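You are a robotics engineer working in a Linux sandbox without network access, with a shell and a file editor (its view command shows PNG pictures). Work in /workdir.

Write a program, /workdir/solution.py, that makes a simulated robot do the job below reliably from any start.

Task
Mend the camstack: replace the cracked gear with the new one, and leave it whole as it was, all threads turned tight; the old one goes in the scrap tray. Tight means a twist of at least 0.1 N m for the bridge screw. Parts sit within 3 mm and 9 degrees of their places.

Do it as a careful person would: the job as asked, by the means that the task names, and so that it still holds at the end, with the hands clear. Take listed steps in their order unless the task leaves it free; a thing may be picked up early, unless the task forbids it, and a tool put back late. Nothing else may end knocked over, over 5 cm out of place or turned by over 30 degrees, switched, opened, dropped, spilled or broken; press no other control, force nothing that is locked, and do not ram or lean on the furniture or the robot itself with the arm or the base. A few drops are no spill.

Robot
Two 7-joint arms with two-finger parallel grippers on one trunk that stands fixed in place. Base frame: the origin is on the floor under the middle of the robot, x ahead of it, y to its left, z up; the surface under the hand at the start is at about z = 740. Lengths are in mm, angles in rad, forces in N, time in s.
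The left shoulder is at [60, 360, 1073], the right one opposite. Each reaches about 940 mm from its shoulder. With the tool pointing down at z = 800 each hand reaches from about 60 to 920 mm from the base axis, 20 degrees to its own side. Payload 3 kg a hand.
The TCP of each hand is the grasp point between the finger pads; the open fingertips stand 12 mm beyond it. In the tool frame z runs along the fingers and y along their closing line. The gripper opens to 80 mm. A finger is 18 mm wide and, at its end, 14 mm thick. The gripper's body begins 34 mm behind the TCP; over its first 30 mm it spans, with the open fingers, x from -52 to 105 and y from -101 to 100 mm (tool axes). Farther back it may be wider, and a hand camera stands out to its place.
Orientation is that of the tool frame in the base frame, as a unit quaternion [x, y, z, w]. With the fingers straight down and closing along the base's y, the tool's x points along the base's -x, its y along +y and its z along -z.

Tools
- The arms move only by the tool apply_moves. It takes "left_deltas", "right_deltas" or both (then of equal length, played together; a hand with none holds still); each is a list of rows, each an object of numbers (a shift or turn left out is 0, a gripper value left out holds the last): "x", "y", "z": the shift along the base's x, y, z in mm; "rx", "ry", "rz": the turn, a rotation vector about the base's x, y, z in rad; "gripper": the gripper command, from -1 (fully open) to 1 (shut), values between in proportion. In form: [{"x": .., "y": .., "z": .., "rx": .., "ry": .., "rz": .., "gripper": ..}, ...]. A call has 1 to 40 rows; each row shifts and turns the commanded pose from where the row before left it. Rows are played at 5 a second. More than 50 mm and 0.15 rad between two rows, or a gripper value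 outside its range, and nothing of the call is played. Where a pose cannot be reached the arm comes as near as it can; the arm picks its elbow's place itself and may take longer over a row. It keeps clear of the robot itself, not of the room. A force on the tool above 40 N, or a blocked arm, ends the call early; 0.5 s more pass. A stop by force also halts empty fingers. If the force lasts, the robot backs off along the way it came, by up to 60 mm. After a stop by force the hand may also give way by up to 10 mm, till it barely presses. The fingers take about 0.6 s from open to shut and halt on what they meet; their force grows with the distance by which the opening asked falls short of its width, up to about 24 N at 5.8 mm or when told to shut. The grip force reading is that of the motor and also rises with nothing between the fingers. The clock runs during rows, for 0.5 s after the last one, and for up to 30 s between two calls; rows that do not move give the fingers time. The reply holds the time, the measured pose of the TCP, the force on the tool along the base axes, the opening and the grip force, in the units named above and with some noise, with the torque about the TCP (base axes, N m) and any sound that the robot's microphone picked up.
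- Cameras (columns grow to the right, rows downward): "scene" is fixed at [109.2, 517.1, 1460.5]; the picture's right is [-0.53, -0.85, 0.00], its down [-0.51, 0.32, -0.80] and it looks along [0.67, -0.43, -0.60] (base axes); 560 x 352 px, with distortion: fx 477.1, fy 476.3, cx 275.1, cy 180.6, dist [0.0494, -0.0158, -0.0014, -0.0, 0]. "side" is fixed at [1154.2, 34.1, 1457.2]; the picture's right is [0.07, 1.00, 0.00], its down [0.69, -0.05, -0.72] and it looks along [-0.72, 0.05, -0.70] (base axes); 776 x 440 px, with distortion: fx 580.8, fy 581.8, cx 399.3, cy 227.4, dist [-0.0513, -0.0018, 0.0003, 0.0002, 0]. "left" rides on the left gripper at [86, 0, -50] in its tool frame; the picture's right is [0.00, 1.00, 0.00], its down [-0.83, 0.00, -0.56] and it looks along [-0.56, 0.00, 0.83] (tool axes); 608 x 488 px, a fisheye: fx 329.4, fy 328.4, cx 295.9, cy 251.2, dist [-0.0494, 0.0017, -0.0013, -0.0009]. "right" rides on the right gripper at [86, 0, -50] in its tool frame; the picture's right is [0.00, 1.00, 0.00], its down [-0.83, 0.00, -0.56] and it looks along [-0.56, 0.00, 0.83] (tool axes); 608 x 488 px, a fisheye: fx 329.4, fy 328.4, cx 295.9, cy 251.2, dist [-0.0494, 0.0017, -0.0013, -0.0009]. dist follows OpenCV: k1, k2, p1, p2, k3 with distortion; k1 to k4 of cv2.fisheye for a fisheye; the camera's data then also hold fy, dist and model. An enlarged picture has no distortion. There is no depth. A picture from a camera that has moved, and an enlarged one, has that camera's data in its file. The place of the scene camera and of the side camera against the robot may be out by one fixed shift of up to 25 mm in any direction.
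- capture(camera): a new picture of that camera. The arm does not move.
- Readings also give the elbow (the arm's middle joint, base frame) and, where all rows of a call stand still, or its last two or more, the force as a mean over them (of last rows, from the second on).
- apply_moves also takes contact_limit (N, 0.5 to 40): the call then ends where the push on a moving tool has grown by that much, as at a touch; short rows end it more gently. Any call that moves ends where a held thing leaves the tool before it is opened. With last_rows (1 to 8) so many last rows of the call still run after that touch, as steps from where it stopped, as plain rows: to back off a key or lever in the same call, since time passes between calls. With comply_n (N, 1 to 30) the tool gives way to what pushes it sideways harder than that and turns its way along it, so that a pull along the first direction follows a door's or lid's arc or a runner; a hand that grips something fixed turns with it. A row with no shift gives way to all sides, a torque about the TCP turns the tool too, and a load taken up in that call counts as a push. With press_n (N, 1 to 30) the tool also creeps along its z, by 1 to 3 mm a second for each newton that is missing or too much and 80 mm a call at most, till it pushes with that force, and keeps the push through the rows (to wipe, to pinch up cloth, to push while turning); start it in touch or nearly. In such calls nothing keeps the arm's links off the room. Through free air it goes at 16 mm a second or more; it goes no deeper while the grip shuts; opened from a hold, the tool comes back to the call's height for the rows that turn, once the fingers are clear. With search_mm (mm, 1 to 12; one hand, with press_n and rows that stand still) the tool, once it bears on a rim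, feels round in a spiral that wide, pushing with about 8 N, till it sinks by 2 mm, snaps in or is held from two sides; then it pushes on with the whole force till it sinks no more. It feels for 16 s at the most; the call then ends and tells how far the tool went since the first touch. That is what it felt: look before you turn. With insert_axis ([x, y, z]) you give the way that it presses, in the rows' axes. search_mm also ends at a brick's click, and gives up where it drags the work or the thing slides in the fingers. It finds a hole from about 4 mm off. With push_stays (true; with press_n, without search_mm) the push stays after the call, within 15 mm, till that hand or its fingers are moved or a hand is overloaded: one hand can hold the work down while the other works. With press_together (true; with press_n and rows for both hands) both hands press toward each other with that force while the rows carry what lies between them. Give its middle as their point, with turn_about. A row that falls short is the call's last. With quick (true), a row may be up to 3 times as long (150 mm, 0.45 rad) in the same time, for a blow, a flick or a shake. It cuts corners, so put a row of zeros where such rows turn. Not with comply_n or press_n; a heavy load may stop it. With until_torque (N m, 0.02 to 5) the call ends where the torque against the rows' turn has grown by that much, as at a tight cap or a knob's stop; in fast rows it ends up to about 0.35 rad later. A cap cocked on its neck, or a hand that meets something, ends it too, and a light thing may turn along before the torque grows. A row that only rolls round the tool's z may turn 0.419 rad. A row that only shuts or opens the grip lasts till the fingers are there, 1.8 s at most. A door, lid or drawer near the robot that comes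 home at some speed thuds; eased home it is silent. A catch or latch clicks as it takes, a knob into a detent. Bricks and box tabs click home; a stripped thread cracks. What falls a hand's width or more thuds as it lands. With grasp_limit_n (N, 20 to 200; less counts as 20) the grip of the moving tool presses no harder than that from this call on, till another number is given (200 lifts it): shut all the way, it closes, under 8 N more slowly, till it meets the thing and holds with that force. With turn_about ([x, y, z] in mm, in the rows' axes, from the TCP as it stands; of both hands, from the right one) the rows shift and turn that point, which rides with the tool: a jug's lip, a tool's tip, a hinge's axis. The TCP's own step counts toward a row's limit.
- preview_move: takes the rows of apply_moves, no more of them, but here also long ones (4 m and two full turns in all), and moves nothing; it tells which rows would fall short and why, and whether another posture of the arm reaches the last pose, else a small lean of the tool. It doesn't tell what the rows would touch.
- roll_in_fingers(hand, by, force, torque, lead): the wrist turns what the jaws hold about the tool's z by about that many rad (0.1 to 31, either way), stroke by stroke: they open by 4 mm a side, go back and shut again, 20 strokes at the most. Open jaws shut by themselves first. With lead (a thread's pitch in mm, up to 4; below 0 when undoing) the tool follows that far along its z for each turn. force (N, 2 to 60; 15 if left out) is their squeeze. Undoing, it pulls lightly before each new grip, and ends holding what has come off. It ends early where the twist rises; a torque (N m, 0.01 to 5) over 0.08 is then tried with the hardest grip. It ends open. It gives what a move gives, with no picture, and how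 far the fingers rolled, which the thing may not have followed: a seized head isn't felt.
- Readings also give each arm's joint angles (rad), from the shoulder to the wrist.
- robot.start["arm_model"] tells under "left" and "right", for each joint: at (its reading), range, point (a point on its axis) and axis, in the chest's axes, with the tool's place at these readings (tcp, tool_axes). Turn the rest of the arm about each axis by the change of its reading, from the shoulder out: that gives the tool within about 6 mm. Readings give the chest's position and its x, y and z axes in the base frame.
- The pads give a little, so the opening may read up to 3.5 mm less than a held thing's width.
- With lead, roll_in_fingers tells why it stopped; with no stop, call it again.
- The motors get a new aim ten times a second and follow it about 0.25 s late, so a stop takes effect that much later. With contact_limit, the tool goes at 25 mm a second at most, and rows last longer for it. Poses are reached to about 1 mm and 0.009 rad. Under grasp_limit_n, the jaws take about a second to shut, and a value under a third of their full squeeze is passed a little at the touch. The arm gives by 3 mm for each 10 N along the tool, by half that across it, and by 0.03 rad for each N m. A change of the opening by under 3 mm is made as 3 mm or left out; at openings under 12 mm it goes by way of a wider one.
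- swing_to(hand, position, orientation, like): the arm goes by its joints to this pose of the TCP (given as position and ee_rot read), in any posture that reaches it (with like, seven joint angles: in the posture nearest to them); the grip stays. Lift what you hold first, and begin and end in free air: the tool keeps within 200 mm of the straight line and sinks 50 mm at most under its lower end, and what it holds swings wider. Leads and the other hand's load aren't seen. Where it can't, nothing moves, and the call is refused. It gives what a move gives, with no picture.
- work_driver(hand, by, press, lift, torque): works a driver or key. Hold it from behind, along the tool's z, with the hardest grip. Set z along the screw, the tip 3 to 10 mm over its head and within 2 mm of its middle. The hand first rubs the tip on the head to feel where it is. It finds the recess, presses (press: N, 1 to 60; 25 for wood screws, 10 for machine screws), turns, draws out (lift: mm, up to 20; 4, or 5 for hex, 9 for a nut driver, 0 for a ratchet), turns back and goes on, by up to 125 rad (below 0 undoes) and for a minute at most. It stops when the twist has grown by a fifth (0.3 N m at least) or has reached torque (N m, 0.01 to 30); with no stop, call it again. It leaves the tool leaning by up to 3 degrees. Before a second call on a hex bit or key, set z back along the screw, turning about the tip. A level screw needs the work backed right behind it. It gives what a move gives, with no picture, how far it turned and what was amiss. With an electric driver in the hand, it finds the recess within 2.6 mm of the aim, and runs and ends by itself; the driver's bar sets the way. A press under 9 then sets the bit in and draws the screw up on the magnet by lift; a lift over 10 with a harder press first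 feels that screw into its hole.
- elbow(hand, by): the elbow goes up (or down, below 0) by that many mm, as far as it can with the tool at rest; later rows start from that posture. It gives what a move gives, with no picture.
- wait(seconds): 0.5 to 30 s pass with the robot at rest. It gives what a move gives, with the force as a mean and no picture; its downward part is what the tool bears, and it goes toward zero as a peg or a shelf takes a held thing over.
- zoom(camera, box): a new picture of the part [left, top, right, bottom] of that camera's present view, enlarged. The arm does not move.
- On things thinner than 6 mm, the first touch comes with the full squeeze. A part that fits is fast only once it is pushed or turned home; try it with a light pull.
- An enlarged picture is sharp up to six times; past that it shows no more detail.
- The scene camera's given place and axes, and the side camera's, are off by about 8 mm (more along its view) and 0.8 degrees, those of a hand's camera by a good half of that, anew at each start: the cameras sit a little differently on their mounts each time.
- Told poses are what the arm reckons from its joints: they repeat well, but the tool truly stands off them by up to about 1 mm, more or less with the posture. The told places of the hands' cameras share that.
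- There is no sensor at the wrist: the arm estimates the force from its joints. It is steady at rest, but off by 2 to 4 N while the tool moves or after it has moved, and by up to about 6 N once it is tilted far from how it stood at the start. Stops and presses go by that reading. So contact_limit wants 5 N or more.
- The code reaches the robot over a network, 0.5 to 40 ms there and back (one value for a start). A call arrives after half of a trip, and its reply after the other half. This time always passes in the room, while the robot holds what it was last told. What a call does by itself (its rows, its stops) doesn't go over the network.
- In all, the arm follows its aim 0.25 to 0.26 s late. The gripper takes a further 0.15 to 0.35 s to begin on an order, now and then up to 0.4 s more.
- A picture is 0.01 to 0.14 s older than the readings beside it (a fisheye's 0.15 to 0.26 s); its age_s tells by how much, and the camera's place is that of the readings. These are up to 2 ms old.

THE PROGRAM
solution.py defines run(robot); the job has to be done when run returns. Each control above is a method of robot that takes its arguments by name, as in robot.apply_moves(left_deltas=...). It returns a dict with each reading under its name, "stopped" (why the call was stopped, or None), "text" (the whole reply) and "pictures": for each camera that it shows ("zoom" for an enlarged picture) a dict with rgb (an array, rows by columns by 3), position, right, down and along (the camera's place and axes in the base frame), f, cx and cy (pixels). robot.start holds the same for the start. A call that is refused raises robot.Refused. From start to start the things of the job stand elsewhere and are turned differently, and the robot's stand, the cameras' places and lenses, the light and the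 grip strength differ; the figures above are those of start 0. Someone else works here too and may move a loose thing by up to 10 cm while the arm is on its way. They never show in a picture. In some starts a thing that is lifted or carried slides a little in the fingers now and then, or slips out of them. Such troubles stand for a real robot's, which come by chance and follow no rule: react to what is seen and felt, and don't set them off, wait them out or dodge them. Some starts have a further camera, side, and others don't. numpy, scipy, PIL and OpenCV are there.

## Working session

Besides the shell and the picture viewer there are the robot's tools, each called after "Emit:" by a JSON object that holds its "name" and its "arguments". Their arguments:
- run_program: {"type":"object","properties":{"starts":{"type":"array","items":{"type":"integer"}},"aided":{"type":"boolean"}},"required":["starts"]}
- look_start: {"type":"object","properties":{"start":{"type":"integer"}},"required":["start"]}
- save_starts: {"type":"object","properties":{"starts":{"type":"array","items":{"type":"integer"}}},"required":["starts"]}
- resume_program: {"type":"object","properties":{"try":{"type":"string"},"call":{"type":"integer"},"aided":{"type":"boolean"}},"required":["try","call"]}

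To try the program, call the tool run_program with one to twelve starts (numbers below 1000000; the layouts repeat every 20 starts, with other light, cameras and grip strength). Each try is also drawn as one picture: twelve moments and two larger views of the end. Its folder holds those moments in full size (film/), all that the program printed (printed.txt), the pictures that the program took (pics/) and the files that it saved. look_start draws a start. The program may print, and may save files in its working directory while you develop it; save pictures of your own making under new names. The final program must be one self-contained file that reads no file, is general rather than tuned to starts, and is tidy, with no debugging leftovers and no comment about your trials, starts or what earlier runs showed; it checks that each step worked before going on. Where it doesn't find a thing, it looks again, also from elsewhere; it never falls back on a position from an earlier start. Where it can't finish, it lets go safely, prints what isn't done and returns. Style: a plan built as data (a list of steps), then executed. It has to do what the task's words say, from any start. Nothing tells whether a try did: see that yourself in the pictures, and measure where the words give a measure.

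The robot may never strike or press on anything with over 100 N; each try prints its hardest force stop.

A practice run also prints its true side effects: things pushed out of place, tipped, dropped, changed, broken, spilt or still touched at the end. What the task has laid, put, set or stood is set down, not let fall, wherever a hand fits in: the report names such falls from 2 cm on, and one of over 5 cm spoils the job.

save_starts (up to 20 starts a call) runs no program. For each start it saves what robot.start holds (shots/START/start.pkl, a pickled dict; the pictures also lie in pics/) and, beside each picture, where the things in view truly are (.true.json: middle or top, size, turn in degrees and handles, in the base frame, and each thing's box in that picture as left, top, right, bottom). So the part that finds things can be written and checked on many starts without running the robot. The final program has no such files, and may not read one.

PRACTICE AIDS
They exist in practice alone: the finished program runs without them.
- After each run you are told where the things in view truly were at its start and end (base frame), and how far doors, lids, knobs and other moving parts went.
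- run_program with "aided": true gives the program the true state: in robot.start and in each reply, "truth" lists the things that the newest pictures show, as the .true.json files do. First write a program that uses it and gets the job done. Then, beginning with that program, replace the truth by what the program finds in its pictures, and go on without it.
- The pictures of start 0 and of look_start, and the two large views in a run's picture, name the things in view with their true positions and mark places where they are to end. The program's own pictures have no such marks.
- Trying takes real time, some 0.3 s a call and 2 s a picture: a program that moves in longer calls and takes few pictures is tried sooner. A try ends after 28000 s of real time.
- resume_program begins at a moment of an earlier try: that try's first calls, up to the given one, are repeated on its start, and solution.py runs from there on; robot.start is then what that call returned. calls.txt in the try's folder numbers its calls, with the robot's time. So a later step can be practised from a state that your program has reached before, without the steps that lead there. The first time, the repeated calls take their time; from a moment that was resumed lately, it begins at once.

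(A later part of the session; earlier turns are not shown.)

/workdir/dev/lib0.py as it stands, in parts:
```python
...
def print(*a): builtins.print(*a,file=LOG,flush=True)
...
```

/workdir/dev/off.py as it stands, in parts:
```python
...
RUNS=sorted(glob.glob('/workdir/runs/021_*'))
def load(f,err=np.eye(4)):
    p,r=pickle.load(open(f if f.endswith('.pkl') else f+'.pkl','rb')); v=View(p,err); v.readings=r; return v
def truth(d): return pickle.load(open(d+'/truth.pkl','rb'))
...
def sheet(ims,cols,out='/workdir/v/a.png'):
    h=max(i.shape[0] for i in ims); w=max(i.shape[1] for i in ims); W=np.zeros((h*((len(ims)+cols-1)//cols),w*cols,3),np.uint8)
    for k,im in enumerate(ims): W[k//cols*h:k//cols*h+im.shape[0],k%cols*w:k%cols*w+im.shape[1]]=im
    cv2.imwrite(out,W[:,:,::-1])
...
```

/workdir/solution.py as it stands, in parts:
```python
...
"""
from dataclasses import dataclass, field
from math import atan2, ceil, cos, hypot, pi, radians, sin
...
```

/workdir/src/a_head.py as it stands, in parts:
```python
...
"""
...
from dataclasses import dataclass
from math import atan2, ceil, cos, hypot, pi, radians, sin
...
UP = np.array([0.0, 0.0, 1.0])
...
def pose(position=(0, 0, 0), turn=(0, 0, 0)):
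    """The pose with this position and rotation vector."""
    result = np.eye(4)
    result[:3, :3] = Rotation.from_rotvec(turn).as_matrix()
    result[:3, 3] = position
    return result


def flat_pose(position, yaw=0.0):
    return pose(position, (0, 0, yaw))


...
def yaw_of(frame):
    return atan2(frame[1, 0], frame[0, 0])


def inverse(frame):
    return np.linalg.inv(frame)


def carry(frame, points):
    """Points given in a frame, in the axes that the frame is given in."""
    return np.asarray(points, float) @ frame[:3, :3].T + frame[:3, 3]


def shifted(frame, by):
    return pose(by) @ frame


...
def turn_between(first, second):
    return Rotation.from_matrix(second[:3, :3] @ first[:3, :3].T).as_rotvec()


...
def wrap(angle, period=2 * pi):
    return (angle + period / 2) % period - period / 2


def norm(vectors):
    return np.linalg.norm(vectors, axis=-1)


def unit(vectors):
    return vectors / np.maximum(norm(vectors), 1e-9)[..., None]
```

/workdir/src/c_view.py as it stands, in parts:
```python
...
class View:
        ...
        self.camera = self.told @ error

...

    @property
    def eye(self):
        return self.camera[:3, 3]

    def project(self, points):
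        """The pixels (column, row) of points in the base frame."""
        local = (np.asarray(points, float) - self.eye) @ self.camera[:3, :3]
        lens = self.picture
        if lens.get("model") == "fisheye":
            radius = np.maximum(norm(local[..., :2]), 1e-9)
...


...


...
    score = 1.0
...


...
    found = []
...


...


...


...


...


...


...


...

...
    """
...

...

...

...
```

View /workdir/v/a.png

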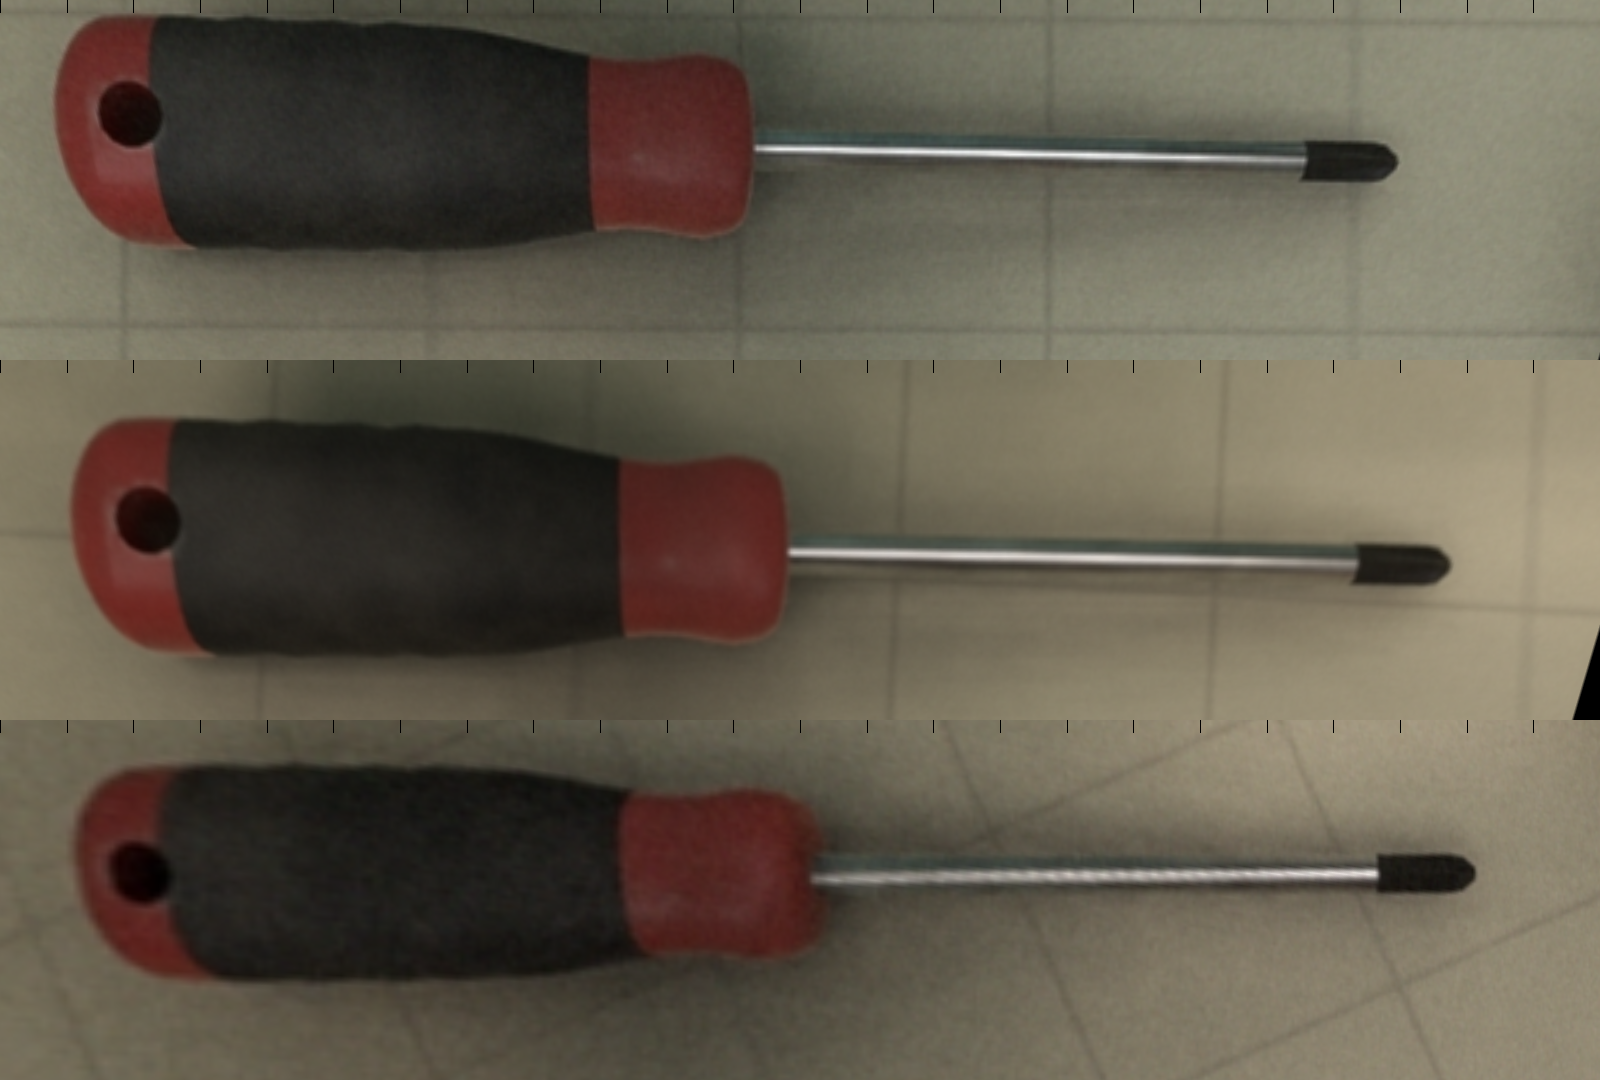

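View /workdir/v/b.png

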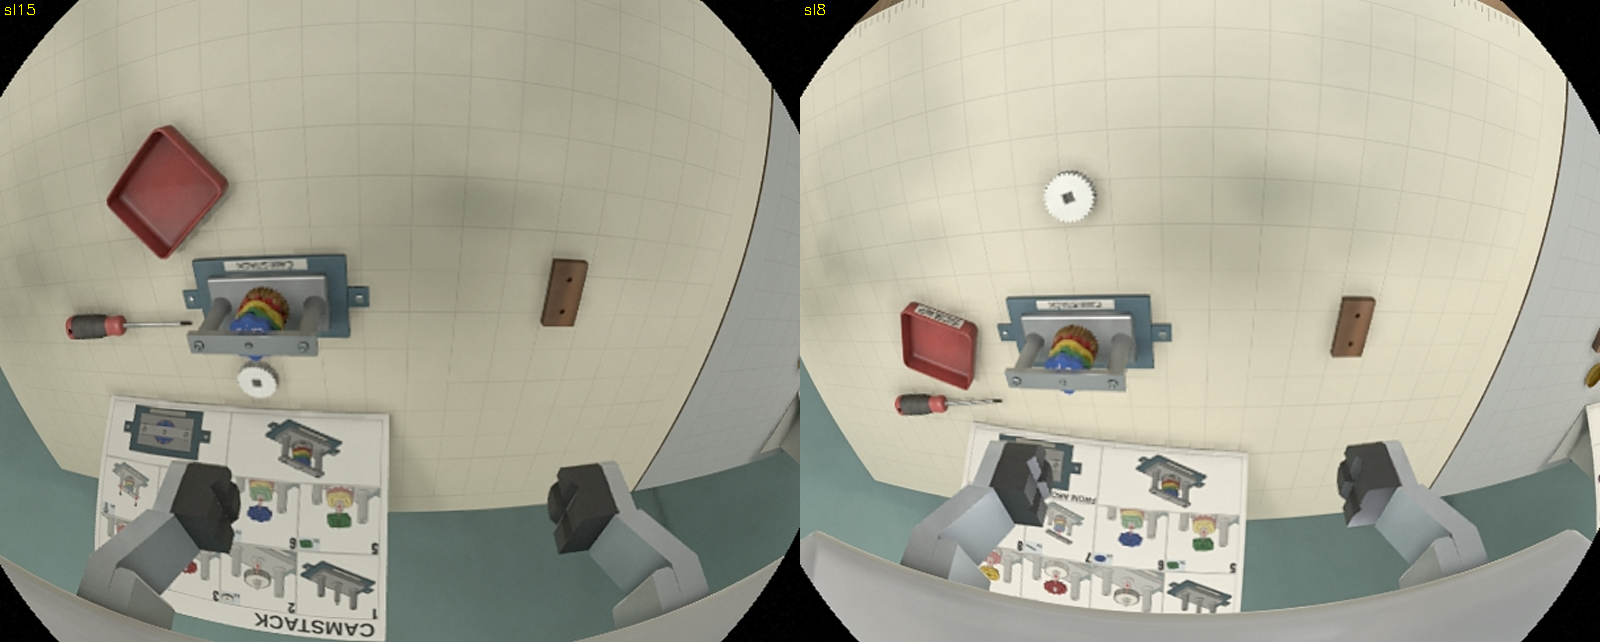

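```bash
cd /workdir/src; cat > b_shapes.py <<'E'
# ---------------------------------------------------------------- what the things look like

# Colours as logarithms against the mat's: (red - green, blue - green), and a range of brightness.
COLOURS = {
    "mat": ((-0.01, 0.0), (-0.6, 0.3)),
    "white": ((-0.02, 0.09), (-0.25, 0.6)),
    "steel": ((-0.06, 0.12), (-0.9, 0.3)),
    "black": ((0.0, 0.07), (-2.5, -0.75)),
    "teal": ((-0.22, 0.19), (-1.4, -0.4)),
    "red": ((0.6, 0.09), (-1.6, 0.0)),
    "orange": ((0.28, -0.25), (-1.2, 0.2)),
    "yellow": ((0.1, -0.55), (-1.0, 0.2)),
    "green": ((-0.35, -0.15), (-1.4, 0.0)),
    "blue": ((-0.22, 0.58), (-1.4, 0.0)),
    "wood": ((0.33, -0.1), (-1.4, -0.4)),
}
ALWAYS, NEAR_SIDE, FAR_SIDE = 0, 1, -1


@dataclass(eq=False)
class Shape:
    """A thing in its own frame, whose origin lies rest above the table when the thing lies there.

    Each row of edges holds a point, the edge's direction, the side from which it is seen (or
    zeros), and a radius for the outline of a body that is round about the x axis. patches are
    points of known colour, solids are boxes (low corner, high corner), grain is the size of the
    smallest detail that can be trusted, and the thing looks the same when turned by period.
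    """
    name: str
    edges: np.ndarray
    patches: dict
    solids: list
    grain: float
    period: float = 2 * pi
    rest: float = 0.0

    @property
    def corners(self):
        return np.array([(x, y, z) for low, high in self.solids
                         for x in (low[0], high[0]) for y in (low[1], high[1]) for z in (low[2], high[2])], float)

    def seen_from(self, eye):
        """The points and directions of the edges that show to an eye in the thing's frame."""
        points, along, facing, radius = np.split(self.edges, (3, 6, 9), axis=1)
        aside = unit(np.cross((1, 0, 0), eye - points))
        points = points + radius * aside
        along = np.where(radius != 0, along[:, :1] * (1, 0, 0) + along[:, 1:2] * aside, along)
        rays = eye - points
        seen = (facing * rays).sum(axis=1) >= 0
        for low, high in self.solids:
            ends = np.array([np.add(low, 1.0) - points, np.subtract(high, 1.0) - points]) / (rays + 1e-9)
            enters, leaves = ends.min(axis=0).max(axis=1), ends.max(axis=0).min(axis=1)
            seen &= (enters > leaves) | (enters < 0)
        return points[seen], along[seen]


def spread(corners, spacing):
    """Evenly spaced points along an open polyline, with its direction at each."""
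    corners = np.array(corners, float)
    sides = np.diff(corners, axis=0)
    run = np.r_[0, np.cumsum(norm(sides))]
    count = max(1, round(run[-1] / spacing))
    stations = (np.arange(count) + 0.5) * run[-1] / count
    side = np.searchsorted(run, stations) - 1
    return corners[side] + unit(sides[side]) * (stations - run[side])[:, None], unit(sides[side])


def line(corners, spacing, seen=ALWAYS):
    """Edge rows of a polyline that runs anticlockwise round the thing."""
    points, along = spread(corners, spacing)
    return np.c_[points, along, seen * np.cross(along, UP), np.zeros(len(points))]


def turned(profile, spacing):
    """Edge rows for both outlines of a round body with the profile (x, radius)."""
    points, along = spread(profile, spacing)
    zeros = np.zeros(len(points))
    return np.vstack([np.c_[points[:, 0], zeros, zeros, along[:, 0], side * along[:, 1], zeros,
                            zeros, zeros, zeros, side * points[:, 1]] for side in (1, -1)])


def rectangle(x, y, z):
    """A closed polyline round the ranges x and y; a single number stands for plus and minus."""
    (x0, x1), (y0, y1) = [v if isinstance(v, tuple) else (-v, v) for v in (x, y)]
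    return [(x0, y0, z), (x1, y0, z), (x1, y1, z), (x0, y1, z), (x0, y0, z)]


def ring(radius, z, count=48, y=0.0):
    """A closed polyline; radius is a number or a function of the angle."""
    angles = np.linspace(0, 2 * pi, count + 1)
    radii = radius(angles) if callable(radius) else radius
    return np.c_[radii * np.cos(angles), y + radii * np.sin(angles), np.full(count + 1, z)]


def box(x, y, z):
    return tuple(zip(*[v if isinstance(v, tuple) else (-v, v) for v in (x, y, z)]))


def lobes(count, top, foot, inner, outer, phase=0.0):
    """The radius of a toothed disc; top and foot are a tooth's half widths in degrees."""
    return lambda angles: np.interp(np.degrees(abs(wrap(angles - radians(phase), 2 * pi / count))),
                                    (top, foot), (outer, inner))


def disc(name, colour, radius, height):
    """A cam or gear with its chamfered square hole."""
    outline = ring(radius, height, 720)
    edges = [line(outline, 0.9), line(rectangle(6.25, 6.25, height), 0.6),
             line(rectangle(5.3, 5.3, height - 1), 0.6, FAR_SIDE)]
    patches = {colour: np.vstack([ring(19, height, 10)[1:], ring(10.5, height, 4)[1:]]), "mat": ring(42, 0, 12)[1:]}
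    return Shape(name, np.vstack(edges), patches, [box(26, 26, (0, height))], 0.3, pi / 2)


CAM_HEIGHT, GEAR_HEIGHT = 11.0, 14.0
CAMS = [disc("blue cam", "blue", lambda a: 23.2 + 1.8 * np.cos(8 * a), CAM_HEIGHT),
        disc("green cam", "green", lobes(4, 6.5, 17.5, 21.4, 25), CAM_HEIGHT),
        disc("yellow cam", "yellow", lambda a: 21.4 + 3.6 * abs(np.cos(2 * a)), CAM_HEIGHT),
        disc("red cam", "red", lobes(12, 4.9, 10.1, 21.4, 25), CAM_HEIGHT)]
NEW_GEAR = disc("new gear", "white", lobes(32, 1.4, 4.2, 23.2, 26, 4.2), GEAR_HEIGHT)
OLD_GEAR = disc("cracked gear", "orange", lobes(32, 1.4, 4.2, 23.2, 26, 4.2), GEAR_HEIGHT)

# In the camstack's frame x points away from its label, y along the bridge, z up from the table.
GEAR_SEAT, BRIDGE_SEAT, BRIDGE_HEIGHT, SCREW_Y, HEAD_HEIGHT = 24.0, 83.0, 8.0, 52.0, 4.0
BRIDGE_TOP = BRIDGE_SEAT + BRIDGE_HEIGHT


def bridge_edges(z):
    return np.vstack([line(rectangle(11, 64, z + BRIDGE_HEIGHT), 2), line(rectangle(11, 64, z), 3, NEAR_SIDE),
                      line(ring(3.3, z + BRIDGE_HEIGHT), 1)])


def camstack_shape(plate_x=46.0, plate_y=84.0, plate_z=6.0, label_near=-43.0, label_far=-32.0, label_y=45.0):
    edges = [line(rectangle(plate_x, plate_y, plate_z), 4, FAR_SIDE), line(rectangle(plate_x, plate_y, 0), 4, NEAR_SIDE),
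             line(rectangle((label_near, label_far), label_y, plate_z), 2), bridge_edges(BRIDGE_SEAT)]
    patches = {"teal": [(x, y, 6) for x in (-38, 0, 38) for y in (-77, 77)] + [(-38, y, 6) for y in (-58, 58)],
               "mat": [(-58, y, 0) for y in (-70, -25, 25, 70)] + [(x, y, 0) for x in (-32, 32) for y in (-96, 96)],
               "blue": [(x, 0, 82) for x in (-17, 17)]}
    solids = [box(plate_x, plate_y, (0, plate_z)), box(13, 106, (0, 6)), box(31, 69, (0, GEAR_SEAT)),
              box(25, 25, (0, BRIDGE_SEAT)), box(11, 64, (0, BRIDGE_TOP))]
    return Shape("camstack", np.vstack(edges), patches, solids, 0.5)


CAMSTACK = camstack_shape()
BRIDGE = Shape("bridge", bridge_edges(0),
               {"steel": [(x, y, 8) for x in (-6, 6) for y in (-59, -36, -15, 15, 36, 59)],
                "mat": [(x, y, 0) for x in (-23, 23) for y in (-50, 0, 50)] + [(0, -76, 0), (0, 76, 0)]},
               [box(11, 64, (0, BRIDGE_HEIGHT))], 0.4, pi)

# The screwdriver points along its x axis.
DRIVER_END = 102.0
HANDLE = [(-102, 3), (-100, 8), (-97, 12.3), (-92, 15.3), (-86, 16.6), (-50, 16.6), (-38, 15.6), (-22, 12.8),
          (-14, 12.5), (-5, 13.3), (0, 12), (3, 6)]
BIT = [(88, 3), (97.5, 3), (102, 0.4)]
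DRIVER = Shape("screwdriver", np.vstack([turned(HANDLE, 2.5), turned([(10, 3), (88, 3)], 8), turned(BIT, 1.5)]),
               {"black": [(x, y, 8) for x in (-75, -55, -35) for y in (-5, 5)],
                "red": [(x, y, 6) for x in (-96, -15, -5) for y in (-5, 5)],
                "mat": [(x, y, -15) for x in (-75, -10, 30) for y in (-32, 32)]},
               [box((-102, 3), 17, 15.5), box((3, 102), 3, 3)], 1.0, rest=15.5)

TRAY_FLOOR, TRAY_RIM = 4.0, 28.0
TRAY = Shape("scrap tray", np.vstack([line(rectangle(55, 50, TRAY_RIM - 1), 4, FAR_SIDE),
                                      line(rectangle(52, 47, TRAY_RIM - 1), 4, NEAR_SIDE)]),
             {"red": spread(rectangle(47, 42, TRAY_RIM), 22)[0], "mat": spread(rectangle(72, 67, 10), 35)[0]},
             [box(55, 50, (0, TRAY_RIM))], 1.2, pi)
BLOCK = Shape("screw block", line(rectangle(40, 20, 11), 4),
              {"wood": spread(rectangle(33, 13, 11), 20)[0], "mat": spread(rectangle(53, 33, 5), 30)[0]},
              [box(40, 20, (0, 11))], 1.0, pi)

# The leaflet stands on its lower edge and leans back along its x axis.
LEAFLET = Shape("leaflet", line([(100, 210, 198), (0, 210, 0), (0, -210, 0), (100, -210, 198)], 8),
                {"white": [(6, y, 12) for y in range(-195, 196, 39)]
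                          + [(z / 2, y, z) for y in (-202, 202) for z in (30, 60, 90)],
                 "mat": [(-9, y, 0) for y in range(-195, 196, 39)] + [(x, y, 0) for x in (5, 30) for y in (-222, 222)]},
                [box((z / 2, 193), 210, (z, z + 22)) for z in range(0, 264, 22)], 2.0)


E
git mv 2>/dev/null; mv b_view.py c_view.py; cat >> c_view.py <<'E'
def logarithm(rgb):
    return np.log(rgb.astype(np.float32) + 8)


def blurred(image, sigma):
    return cv2.GaussianBlur(image, (0, 0), sigma)


def sample(image, pixels, outside=0.0):
    """The image's values at an array of pixels with two leading axes."""
    return cv2.remap(image, pixels.astype(np.float32), None, cv2.INTER_LINEAR, borderValue=(outside,) * 4)


def grid(xs, ys, z):
    return np.stack(np.broadcast_arrays(np.asarray(xs)[:, None], np.asarray(ys)[None, :], z), axis=-1)


def likeness(view, mat, colour):
    """For each pixel, from 0 to 1, how well it has the named colour; mat is the mat's own."""
    tint, (darkest, brightest) = COLOURS[colour]
    image = blurred(logarithm(view.rgb), 1.0) - mat
    chroma, light = image[..., ::2] - image[..., 1:2], image.mean(axis=2)
    tint = np.array(tint, np.float32)
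    strength = np.clip(chroma @ tint / (tint @ tint), 0.8, 1.8)
    miss = norm(chroma - strength[..., None] * tint) / (0.045 + 0.15 * norm(tint))
    return np.exp(-miss ** 2 - ((light - np.clip(light, darkest, brightest)) / 0.15) ** 2).astype(np.float32)


def colour_score(view, maps, shape, yaw, places):
    """How well the shape's patches agree with the picture at each place of a grid."""
    score = 1.0
    for colour, points in shape.patches.items():
        points = carry(flat_pose((0, 0, 0), yaw), points)
        score = score * np.mean([sample(maps[colour], view.project(places + point)) for point in points], axis=0)
    return score ** (1 / len(shape.patches))


def candidates(view, mat, shape, places, yaws, count=3):
    """The poses on a grid of places at which the colours fit best, with their scores."""
    maps = {colour: likeness(view, mat, colour) for colour in shape.patches}
    scores = np.array([blurred(colour_score(view, maps, shape, yaw, places), 0.7) for yaw in yaws])
    found = []
    for _ in range(count):
        turn, i, j = np.unravel_index(scores.argmax(), scores.shape)
        found.append((float(scores[turn, i, j]), flat_pose(places[i, j], yaws[turn])))
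        scores[:, norm(places - places[i, j]) < 40] = 0
    return found


def edge_field(view, sigma):
    """Each pixel's edge direction as a doubled angle, of length near 1 on a clear edge."""
    image = blurred(logarithm(view.rgb), sigma)
    slope = (cv2.Sobel(image, -1, 1, 0) + 1j * cv2.Sobel(image, -1, 0, 1)) * sigma / 8
    field = (slope ** 2).sum(axis=2) / ((abs(slope) ** 2).sum(axis=2) + 0.025 ** 2)
    return np.dstack([field.real, field.imag]).astype(np.float32)


def outline(view, shape, place):
    """The shape's visible edge points in its own frame, their pixels, and the edges' normals there."""
    points, along = shape.seen_from(carry(inverse(place), view.eye))
    pixels = view.project(carry(place, points))
    normals = unit(view.project(carry(place, points + 0.1 * along)) - pixels) @ [[0, 1], [-1, 0]]
    return points, pixels, normals


def pixels_per_mm(view, place):
    return view.picture["f"] / norm(place[:3, 3] - view.eye)


def edge_score(field, pixels, normals):
    doubled = np.c_[normals[:, 0] ** 2 - normals[:, 1] ** 2, 2 * normals[:, 0] * normals[:, 1]]
    return np.einsum("ijk,jk->i", sample(field, pixels), doubled) / len(normals)


def support(view, shape, place):
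    """From 0 to 1, how much of the shape's outline the picture shows at this pose."""
    _, pixels, normals = outline(view, shape, place)
    field = edge_field(view, max(1.2, 0.7 * shape.grain * pixels_per_mm(view, place)))
    return float(edge_score(field, pixels[None], normals)[0])


def search(view, shape, guess, reach, swing, axes=np.eye(3)[:2]):
    """The pose within reach (along two axes) and swing (about z) of guess whose edges fit best."""
    cell = max(2 * shape.grain, reach / 25)
    field = edge_field(view, max(1.2, 0.6 * cell * pixels_per_mm(view, guess)))
    steps = np.arange(-ceil(reach / cell), ceil(reach / cell) + 1) * cell
    shifts = grid(steps, steps, 0)[..., :2].reshape(-1, 2) @ axes
    count = ceil(swing * norm(shape.edges[:, :2]).max() / cell / 1.3)
    best = (-1.0, guess)
    for yaw in np.linspace(-swing, swing, 2 * count + 1):
        place = guess @ flat_pose((0, 0, 0), yaw)
        points, _, normals = outline(view, shape, place)
        scores = edge_score(field, view.project(carry(place, points) + shifts[:, None]), normals)
        if scores.max() > best[0]:
            best = (scores.max(), shifted(place, shifts[scores.argmax()]))
    return best[1]


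def nearest_edges(view, shape, place, reach):
    """For each edge point of the shape, the clearest edge within reach along its normal."""
    points, pixels, normals = outline(view, shape, place)
    scale = pixels_per_mm(view, place)
    image = blurred(logarithm(view.rgb), max(1.0, 0.15 * reach * scale))
    offsets = np.linspace(-1, 1, 41) * max(reach * scale, 3.0)
    across = pixels[:, None] + offsets[:, None] * normals[:, None]
    slope = norm(sample(image, across + normals[:, None], np.nan) - sample(image, across - normals[:, None], np.nan))
    slope = np.nan_to_num(slope)
    inner = slope[:, 1:-1]
    peaks = (inner > slope[:, :-2]) & (inner >= slope[:, 2:])
    worth = peaks * np.sqrt(inner) * np.exp(-(offsets[1:-1] / offsets[-1]) ** 2)
    index, rows = worth.argmax(axis=1) + 1, np.arange(len(points))
    before, peak, after = (slope[rows, index + k] for k in (-1, 0, 1))
    fine = np.clip((after - before) / (4 * peak - 2 * before - 2 * after + 1e-9), -0.5, 0.5)
    targets = pixels + (offsets[index] + fine * (offsets[1] - offsets[0]))[:, None] * normals
    weights = (worth.max(axis=1) > 0) * peak / (peak + 0.06) / scale
    return points, targets, normals * weights[:, None]


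FLAT = (20, 20, 0, 0, 0, 0.3)
FIXED = (0, 0, 0, 0, 0, 0)


def refine(views, shape, guess, freedom=FLAT, camera_freedom=FIXED, reach=4.0):
    """Fit a pose, and with camera_freedom the camera's place on its mount, to the pictures' edges.

    The freedoms say how far each shift and turn, in the thing's or the camera's own frame, may
    be off; reach is how far the edges may be off at first, in grains.
    """
    limits = np.array([*freedom, *camera_freedom], float)
    free = limits > 0

    def unpack(values):
        steps = np.zeros(12)
        steps[free] = values * limits[free]
        return guess @ pose(steps[:3], steps[3:6]), pose(steps[6:9], steps[9:])

    def misses(values):
        place, change = unpack(values)
        parts = [((view.moved(change).project(carry(place, points)) - targets) * normals).sum(axis=1)
                 for view, (points, targets, normals) in zip(views, matches)]
        scaled = np.concatenate(parts) / (0.3 * width)
        return np.r_[np.sign(scaled) * np.sqrt(np.log1p(scaled ** 2)), values]

    values = np.zeros(free.sum())
    for width in np.geomspace(reach, 1.5, 4) * shape.grain:
        place, change = unpack(values)
        matches = [nearest_edges(view.moved(change), shape, place, width) for view in views]
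        values = least_squares(misses, values, method="lm", max_nfev=150).x
    return unpack(values)


E
python - <<'E'
import re
s=open('/workdir/src/c_view.py').read()
s=s.replace('''    @property
    def eye(self):''','''    def moved(self, change):
        """The same picture, with the camera moved by change in its own frame."""
        other = copy(self)
        other.camera = self.camera @ change
        return other

    @property
    def eye(self):''')
open('/workdir/src/c_view.py','w').write(s)
s=open('/workdir/src/a_head.py').read()
s=s.replace('from dataclasses import dataclass, field','from copy import copy\nfrom dataclasses import dataclass')
open('/workdir/src/a_head.py','w').write(s)
E
cd /workdir; cat >> dev/off.py <<'E'
def overlay(v,shape,place,size=None,col=(255,255,0),im=None):
    im=(255*(v.rgb/255.)**0.75).astype(np.uint8) if im is None else im; _,px,_=outline(v,shape,place)
    for p in px: cv2.circle(im,(int(p[0]*16),int(p[1]*16)),16,col,-1,cv2.LINE_AA,4)
    return cv2.resize(im,(size,size*im.shape[0]//im.shape[1]),interpolation=cv2.INTER_AREA) if size else im
def mat_of(v): return np.median(sample(logarithm(v.rgb),v.project(grid(np.arange(500,800,6),np.arange(-300,300,6),740))).reshape(-1,3),0)
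NAMES={'camstack':'bearing bridge','screwdriver':'cross screwdriver'}
def true_pose(T,shape):
    t=T[NAMES.get(shape.name,shape.name)]; y=radians(t['yaw']+(90 if shape.name in('camstack','leaflet') else 0))
    F=flat_pose([*t['centre'][:2],740+shape.rest],y)
    return F@pose((-96.5,0,0)) if shape.name=='leaflet' else F
def err(F,G,shape): return np.r_[(F-G)[:3,3],np.degrees(wrap(yaw_of(F)-yaw_of(G),shape.period))]
E
cat > /tmp/t.py <<'E'
exec(open('/workdir/dev/off.py').read())
import time
for shape in (CAMSTACK,NEW_GEAR,DRIVER,TRAY,BLOCK,LEAFLET):
  print(shape.name); t0=time.time()
  for d in RUNS:
    T=truth(d); s=''
    for pic in ('sl','sr'):
        v=load(d+'/'+pic); mat=mat_of(v)
        yaws=np.radians(np.arange(-20,21,4)) if shape in(CAMSTACK,LEAFLET) else [0] if shape is NEW_GEAR else np.arange(0,shape.period,radians(12))
        c=candidates(v,mat,shape,grid(np.arange(420,1050,5.),np.arange(-480,520,5.),740+shape.rest),yaws,2)
        try: G=true_pose(T,shape); e=err(c[0][1],G,shape)
        except KeyError: e=np.zeros(4)
        s+=' %.2f/%.2f %4.0f %4.0f %4.0f |'%(c[0][0],c[1][0],e[0],e[1],e[3])
    print(d[14+9:],s,end='  \n' if RUNS.index(d)%2 else '   ')
  print('t',(time.time()-t0)/24)
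E
python /tmp/t.py
```

```text
camstack
10  0.64/0.44   -5    0    4 | 0.60/0.41    5   10    0 |   11  0.71/0.39   -5    0    0 | 0.69/0.37   -5    0    4 |  
13  0.68/0.45    5  -10    0 | 0.67/0.45    0   10    0 |   15  0.68/0.41    5    0    0 | 0.66/0.36  -10    5    0 |  
16  0.74/0.41   -5    0    0 | 0.74/0.43    0    0    0 |   21  0.67/0.47   -5    0    0 | 0.67/0.39   -5    0    0 |  
23  0.72/0.43    0  -10    0 | 0.67/0.45    0    5    0 |   26  0.73/0.43   -5    0    0 | 0.74/0.42    5  -10    0 |  
34  0.68/0.44    5   -5    0 | 0.68/0.44    0    0    0 |   37  0.71/0.45    5   -5    0 | 0.70/0.37    0    0    4 |  
39  0.72/0.41   -5    0    0 | 0.69/0.36  -10   -5    0 |   8  0.62/0.44    0    5    0 | 0.56/0.42    5    5    0 |  
t 0.6293256878852844
new gear
10  0.88/0.71   -1   -3   12 | 0.90/0.74    4    7   12 |   11  0.89/0.70   -2    0  -33 | 0.89/0.74   -7    0  -33 |  
13  0.81/0.68    5   -6   17 | 0.79/0.75   10    9   17 |   15  0.75/0.71    7   -2    0 | 0.89/0.76   -8    3    0 |  
16  0.91/0.67   -4    0   43 | 0.91/0.74    1    0   43 |   21  0.94/0.73  -10   -2   -9 | 0.93/0.73  -10    3   -9 |  
23  0.90/0.64    3  -16  -22 | 0.95/0.74   -2    4  -22 |   26  0.79/0.70   -3   -1   17 | 0.93/0.75    7  -11   17 |  
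34  0.85/0.69    5    0  -36 | 0.74/0.61   95 -225  -36 |   37  0.91/0.68   -1  -10  -25 | 0.89/0.76   -1    0  -25 |  
39  0.92/0.69   -6    2    0 | 0.93/0.75   -6   -3    0 |   8  0.94/0.69    1    5  -17 | 0.90/0.69    1    5  -17 |  
t 0.1195230484008789
screwdriver
10  0.76/0.59   -8   -2   -1 | 0.76/0.72    2    3   -1 |   11  0.78/0.71  -13    7    7 | 0.82/0.81  -73  -78  175 |  
13  0.79/0.66   -1  -11    3 | 0.83/0.78   -6   -1    3 |   15  0.84/0.76   -5   -5    6 | 0.84/0.81  -15    0    6 |  
16  0.78/0.65  -14    6    7 | 0.78/0.73   -9    1    7 |   21  0.75/0.65  -17   -3   13 | 0.81/0.77  -12   -3    1 |  
23  0.36/0.23   -3  -18  -29 | 0.84/0.78   -8    7    7 |   26  0.74/0.54   -9    2    6 | 0.82/0.77    1   -8    6 |  
34  0.81/0.71   -8   -8    9 | 0.85/0.79    2   -3   -3 |   37  0.77/0.69    7  -12   -4 | 0.81/0.78   -3    3    8 |  
39  0.80/0.63  -15    8    8 | 0.82/0.77  -15   -2    8 |   8  0.67/0.65   -7    9    1 | 0.69/0.64    8 -106 -179 |  
t 1.1376846234003704
scrap tray
10  0.63/0.55   -6   19  -88 | 0.76/0.59    4    4  -88 |   11  0.71/0.54   -2    4  -90 | 0.69/0.55    3   -1    6 |  
13  0.62/0.49  -11   -1  -88 | 0.77/0.59   -6    4  -88 |   15  0.73/0.55    2   -2    2 | 0.71/0.55   -8   -7   86 |  
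16  0.64/0.56   -1   14  -83 | 0.77/0.61   -1    4    1 |   21  0.53/0.50  -11   52  -53 | 0.75/0.57  -11   -3   -5 |  
23  0.70/0.56    1   -2  -85 | 0.75/0.53    1   -2   -1 |   26  0.73/0.57   -6   24    5 | 0.81/0.59    4   -6    5 |  
34  0.68/0.57    2    0   12 | 0.76/0.57   -3   -5    0 |   37  0.69/0.58    4  -11    3 | 0.80/0.59    4   -1    3 |  
39  0.69/0.52   -3    2   -4 | 0.68/0.55   -8    2   -4 |   8  0.59/0.53   -9    7   -9 | 0.62/0.52   -4   -8   87 |  
t 0.9473945299784342
screw block
10  0.66/0.46  -10    0    0 | 0.51/0.37    5   10    0 |   11  0.84/0.57   -5    5    0 | 0.35/0.33   10  -45   84 |  
13  0.73/0.51    0   -5    0 | 0.56/0.40    0   10    0 |   15  0.76/0.53    0    5    0 | 0.45/0.39   -5  -10   36 |  
16  0.79/0.54  -10    5    0 | 0.28/0.25   20  -40   48 |   21  0.72/0.49  -10    5    0 | 0.57/0.40   -5    5    0 |  
23  0.77/0.53    0   -5    0 | 0.57/0.38   -5   -5   12 |   26  0.73/0.52   -5   -5    0 | 0.61/0.43    5  -20    0 |  
34  0.72/0.50    0   -5    0 | 0.47/0.35    5  -10   24 |   37  0.80/0.56    0   10    0 | 0.29/0.25   25  -35   24 |  
39  0.82/0.57   -5   -5    0 | 0.34/0.31   20  -55  -72 |   8  0.64/0.44   -5    0    0 | 0.45/0.34    0    0    0 |  
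t 0.6435235341389974
leaflet
10  0.80/0.80   -9   -4    0 | 0.81/0.73    1    1    0 |   11  0.86/0.78   -8    1    0 | 0.84/0.77  -14   -9    0 |  
13  0.84/0.77   -3   -7    0 | 0.87/0.78   -3   -2    0 |   15  0.82/0.75   -1    6   -3 | 0.87/0.79  -11   -4    1 |  
16  0.80/0.76  -13    0    1 | 0.83/0.77   -3  -10    1 |   21  0.87/0.79  -14    6    0 | 0.83/0.76   -9   -9    0 |  
23  0.78/0.73   -2   -5    0 | 0.79/0.72   -7   -5    0 |   26  0.84/0.77   -9    0   -2 | 0.85/0.76    1  -10   -2 |  
34  0.84/0.75   -0   -4    0 | 0.81/0.74   -6   -9    0 |   37  0.82/0.74    3   11   -1 | 0.82/0.73   -2   -4   -1 |  
39  0.84/0.76  -15   -3    1 | 0.82/0.79  -15   -3   -3 |   8  0.80/0.72   -7    7   -2 | 0.80/0.70   -2    2   -2 |  
t 0.8078395624955496
```

```bash
cd /workdir; cat >> dev/off.py <<'E'
CAM=(5,5,5,.012,.012,.012)
def calib(views,shape,guess):
    # each view on its own first, then the camera's shift from these, then everything
    P=[refine([v],shape,search(v,shape,guess,22,0.08))[0] for v in views]
    A=np.vstack([np.c_[np.eye(2),-v.camera[:2,:3]] for v in views]); b=np.concatenate([p[:2,3]-guess[:2,3] for p in P])
    x=np.linalg.lstsq(np.vstack([A,np.c_[np.zeros((3,2)),0.1*np.eye(3)]]),np.r_[b,0,0,0],rcond=None)[0]
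    g=flat_pose(guess[:3,3]+[x[0],x[1],0],np.mean([yaw_of(p) for p in P])); e=pose(x[2:])
    for reach in (10,3):
        g,ch=refine([v.moved(e) for v in views],shape,g,FLAT,CAM,reach); e=e@ch
    return g,e
E
cat > /tmp/t.py <<'E'
exec(open('/workdir/dev/off.py').read())
import time
S=camstack_shape(*map(float,sys.argv[1:])); ims=[]; res={}
for d in RUNS:
    t0=time.time(); G=true_pose(truth(d),S); vs=[load(d+'/cl%d'%i) for i in range(3)]
    g,e=calib(vs,S,shifted(G,(4,-5,0))); vs=[v.moved(e) for v in vs]
    print(d[23:],err(g,G,S),e[:3,3],np.degrees(turn_between(np.eye(4),e)),np.array([support(v,S,g) for v in vs]),'%.1fs'%(time.time()-t0))
    for v in vs:
        pts,tg,nr=nearest_edges(v,S,g,1.5); px=v.project(carry(g,pts))
        for p,t,n,q in zip(pts,tg,nr,px):
            if norm(n)<1e-6 or norm(p[:2])<5: continue
            J=(v.project(carry(g,p+np.eye(3)*0.1))-q)/0.1@unit(n); ax=0 if abs(J[0])>abs(J[1]) else 1
            if abs(abs(p[ax])-round(abs(p[ax]),1))<1e-6: res.setdefault(('xy'[ax],round(p[ax],1),round(p[2],1)),[]).append(((t-q)@unit(n))/J[ax])
    if len(ims)<3: ims+=[overlay(v,S,g) for v in vs]
for k in sorted(res):
    if len(res[k])>40: print(k,len(res[k]),np.percentile(res[k],[25,50,75]))
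sheet(ims,3)
E
python /tmp/t.py
```

```text
10 [0.35 0.26 0.   0.18] [-0.12 -1.58  5.16] [-1.18 -0.29 -0.22] [0.7  0.61 0.77] 3.6s
11 [-0.77 -0.16  0.    0.88] [-4.46  0.58  5.76] [-0.03  1.16 -0.69] [0.6  0.68 0.63] 3.2s
13 [-0.47 -0.15  0.   -0.29] [ 4.84 -4.98  3.46] [-0.52 -0.47 -0.28] [0.69 0.57 0.78] 3.1s
15 [-0.12 -0.31  0.    0.42] [-1.38 -3.07  3.89] [-0.5  -0.21 -0.86] [0.68 0.6  0.77] 3.0s
16 [-0.73  1.34  0.    0.78] [-2.67  2.37  5.58] [-0.15  0.98 -0.13] [0.61 0.69 0.64] 2.9s
21 [-0.12  0.71  0.   -0.78] [-6.99  3.62  8.39] [-0.2   0.44  0.8 ] [0.6  0.67 0.61] 2.9s
23 [-0.13  1.24  0.    0.24] [4.34 4.69 8.09] [ 1.32  0.31 -0.25] [0.61 0.6  0.69] 2.4s
26 [ 0.18 -1.56  0.   -0.96] [ 4.49 -0.47 -2.72] [-1.04 -0.75  1.03] [0.64 0.63 0.76] 2.4s
34 [ 0.22 -1.46  0.   -0.8 ] [ 4.58 -5.26  0.23] [-0.66 -0.95  0.25] [0.67 0.61 0.77] 2.3s
37 [-1.24  1.39  0.   -0.25] [ 2.4  -1.93  4.25] [-0.97 -1.23 -0.24] [0.29 0.31 0.36] 2.3s
39 [ 0.2  -1.54  0.   -0.1 ] [3.22 1.92 0.73] [-0.81 -0.71 -0.23] [0.7  0.66 0.8 ] 2.4s
8 [-0.87 -0.38  0.   -0.44] [-2.98 -2.48  0.35] [-0.88  0.06  0.46] [0.57 0.64 0.66] 2.4s
('x', np.float64(-46.0), np.float64(0.0)) 960 [-0.24  0.05  0.32]
('x', np.float64(-46.0), np.float64(6.0)) 151 [-0.93 -0.48  0.04]
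('x', np.float64(-43.0), np.float64(6.0)) 1068 [-0.51 -0.06  0.21]
('x', np.float64(-32.0), np.float64(6.0)) 1076 [-0.23 -0.09  0.04]
('x', np.float64(-11.0), np.float64(83.0)) 1029 [-0.07  0.08  0.26]
('x', np.float64(-11.0), np.float64(91.0)) 2292 [-0.11  0.01  0.17]
('x', np.float64(11.0), np.float64(83.0)) 514 [-0.18 -0.06  0.12]
('x', np.float64(11.0), np.float64(91.0)) 2299 [-0.11 -0.    0.12]
('x', np.float64(46.0), np.float64(0.0)) 449 [-0.06  0.32  0.48]
('x', np.float64(46.0), np.float64(6.0)) 211 [-0.51  0.11  0.45]
('y', np.float64(-84.0), np.float64(6.0)) 528 [-0.58 -0.    0.31]
('y', np.float64(-64.0), np.float64(83.0)) 68 [-0.03  0.05  0.26]
('y', np.float64(-64.0), np.float64(91.0)) 384 [-0.13  0.01  0.28]
('y', np.float64(-45.0), np.float64(6.0)) 144 [-0.35  0.    0.69]
('y', np.float64(45.0), np.float64(6.0)) 110 [-0.4   0.31  0.83]
('y', np.float64(64.0), np.float64(83.0)) 49 [-0.28 -0.04  0.11]
('y', np.float64(64.0), np.float64(91.0)) 393 [-0.3  -0.05  0.08]
('y', np.float64(84.0), np.float64(6.0)) 654 [-0.43  0.01  0.45]
```

View /workdir/v/a.png

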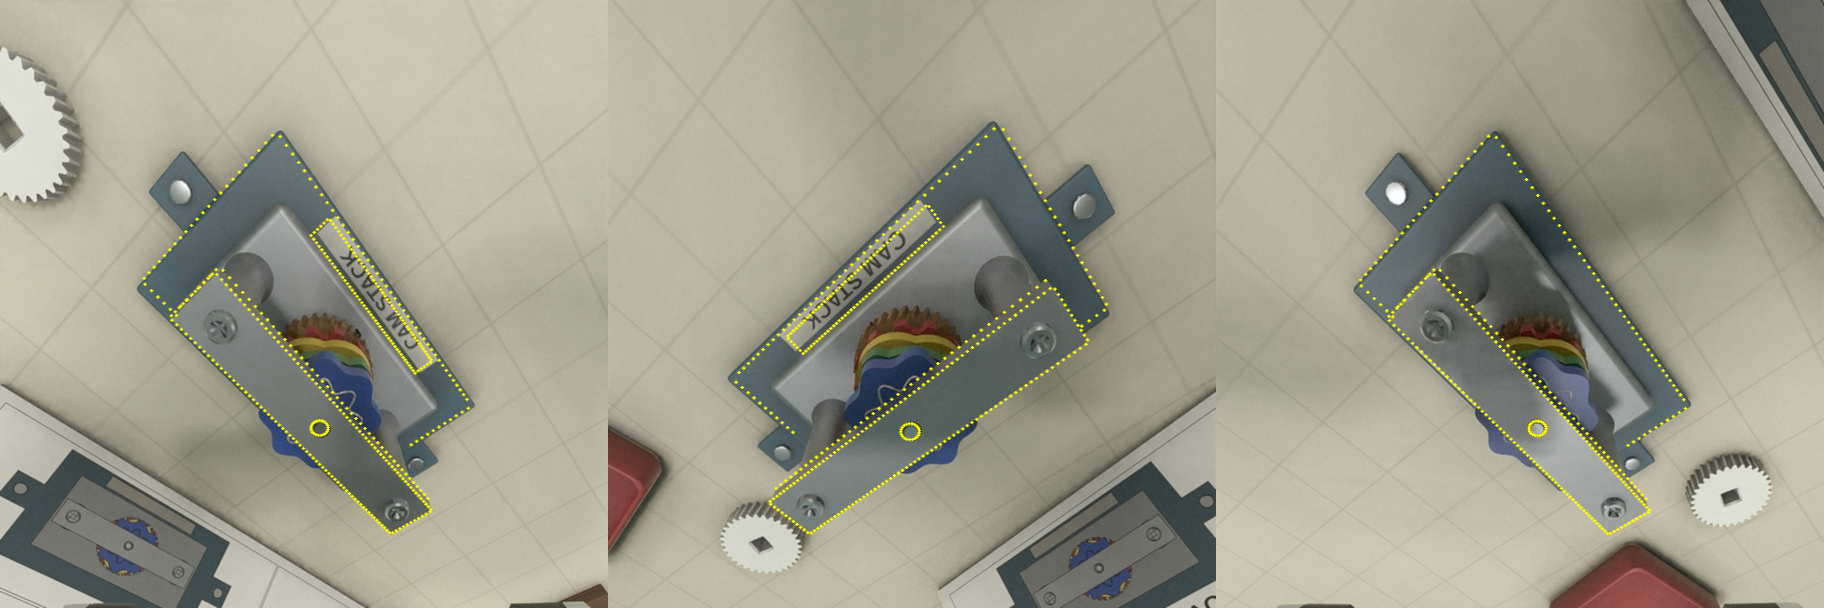

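```bash
cd /workdir; cat > /tmp/t.py <<'E'
exec(open('/workdir/dev/off.py').read())
# bundle: sizes shared, camera error and pose per start
def rows(D,ref):
    px,py,pz,l0,l1,ly,lz=D; out=[]
    for (x,y,z,seen,n) in ((px,py,pz,FAR_SIDE,16),(px,py,0,NEAR_SIDE,16),((l0,l1),ly,lz,0,14)):
        c=rectangle(x,y,z)
        for a,b in zip(c,c[1:]):
            k=n if norm(np.subtract(a,b))>30 else 5
            r=line([a,b],norm(np.subtract(a,b))/k,seen); out.append(r)
    return np.vstack(out+[bridge_edges(BRIDGE_SEAT)])
def shape(D): return Shape('camstack',rows(D,0),{},[box(D[0],D[1],(0,D[2])),box(13,106,(0,6)),box(33,70,(0,24)),box(25,25,(0,83)),box(11,64,(0,91))],0.5)
D=np.array([48.,86,8,-45,-34,46,8]); data=[]
for d in RUNS[:9]:
    G=true_pose(truth(d),CAMSTACK); vs=[load(d+'/cl%d'%i) for i in range(3)]; g,e=calib(vs,shape(D),G); data.append([vs,g,e,G])
for it,w in enumerate((2.5,2,1.2,0.8,0.6)):
    S=shape(D); dP=[(rows(D+0.01*np.eye(7)[k],0)-S.edges)[:,:3]/0.01 for k in range(7)]; A=[];b=[]
    for n,(vs,g,e,G) in enumerate(data):
        for v in vs:
            v=v.moved(e); pts,tg,nr=nearest_edges(v,S,g,w); idx=[np.argmin(norm(S.edges[:,:3]-p)) for p in pts]
            f=lambda P,g=g,c=np.eye(4):((v.moved(c).project(carry(g,P))-tg)*nr).sum(1); r=f(pts); J=np.zeros((len(r),7+9*len(data)))
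            for k in range(7): J[:,k]=(f(pts+0.01*dP[k][idx])-r)/.01
            for k,(p,t) in enumerate((((1,0,0),(0,0,0)),((0,1,0),(0,0,0)),((0,0,0),(0,0,.01)))): J[:,7+9*n+k]=(f(pts,g@pose(np.array(p)*.01,np.array(t)*.01))-r)/.01
            for k in range(6): s=np.eye(6)[k]*.01; J[:,10+9*n+k]=(f(pts,g,pose(s[:3],s[3:]*.01))-r)/.01
            A.append(J); b.append(-r)
    A=np.vstack(A); b=np.concatenate(b); x=np.zeros(A.shape[1])
    for _ in range(12):
        W=1/np.sqrt(1+((A@x-b)/(0.3*w))**2); x=np.linalg.lstsq(A*W[:,None],b*W,rcond=None)[0]
    D=D+x[:7]
    for n,q in enumerate(data):
        y=x[7+9*n:16+9*n]; q[1]=q[1]@pose((y[0],y[1],0),(0,0,y[2]*.01)); q[2]=q[2]@pose(y[3:6],y[6:]*.01)
    print(D,np.median(abs(A@x-b)))
S=shape(D)
for vs,g,e,G in data: print(err(g,G,S),e[:3,3],np.degrees(turn_between(np.eye(4),e)),np.array([support(v.moved(e),S,g) for v in vs]))
vs,g,e,G=data[0]; sheet([overlay(v.moved(e),S,g) for v in vs[:2]],2)
E
python /tmp/t.py
```

```text
[ 48.21  84.82   8.28 -45.16 -33.92  45.03   8.83] 0.15865033394667627
[ 48.13  84.61   8.3  -45.12 -34.08  44.94   9.05] 0.19905798874775488
[ 48.34  84.78   7.21 -45.14 -33.77  45.04   8.71] 0.12924270514414796
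[ 48.35  84.93   6.62 -45.17 -33.79  45.12   8.64] 0.09263035604318232
[ 48.35  84.92   6.53 -45.11 -33.82  45.11   8.58] 0.08641937942695388
[ 4.64  3.79  0.   80.65] [-375.39 -334.98 -220.91] [ -0.21  46.02 -66.19] [0. 0. 0.]
[ -3.21   2.57   0.   -55.06] [132.85 -90.45 -58.26] [  0.47 -31.1   45.08] [-0.03 -0.01 -0.01]
[-0.47 -0.27  0.    4.59] [-3.85 -2.7   2.08] [ 0.22  2.64 -4.01] [0.8  0.76 0.78]
[  -1.07    3.59    0.   -119.85] [222.58  37.79  29.82] [ -0.26 -66.8   98.78] [ 0.06  0.   -0.03]
[-1.34  3.18  0.   13.64] [ 10.61 -53.47 -31.96] [ -0.91   7.34 -10.68] [ 0.08 -0.07  0.04]
[-0.16  0.41  0.    1.2 ] [-7.08  4.5   7.94] [ 0.    0.67 -1.2 ] [0.81 0.77 0.81]
[-0.8   0.23  0.   70.54] [-104.02   21.14   19.41] [  1.16  39.11 -58.99] [0.05 0.04 0.1 ]
[  0.26  -1.02   0.   -13.68] [27.55 -4.06 -9.27] [-0.35 -8.74 11.23] [0.04 0.12 0.07]
[  0.59  -1.99   0.   -42.35] [ 91.21 -10.37  -5.35] [ -0.04 -24.24  34.9 ] [0.01 0.04 0.11]
```

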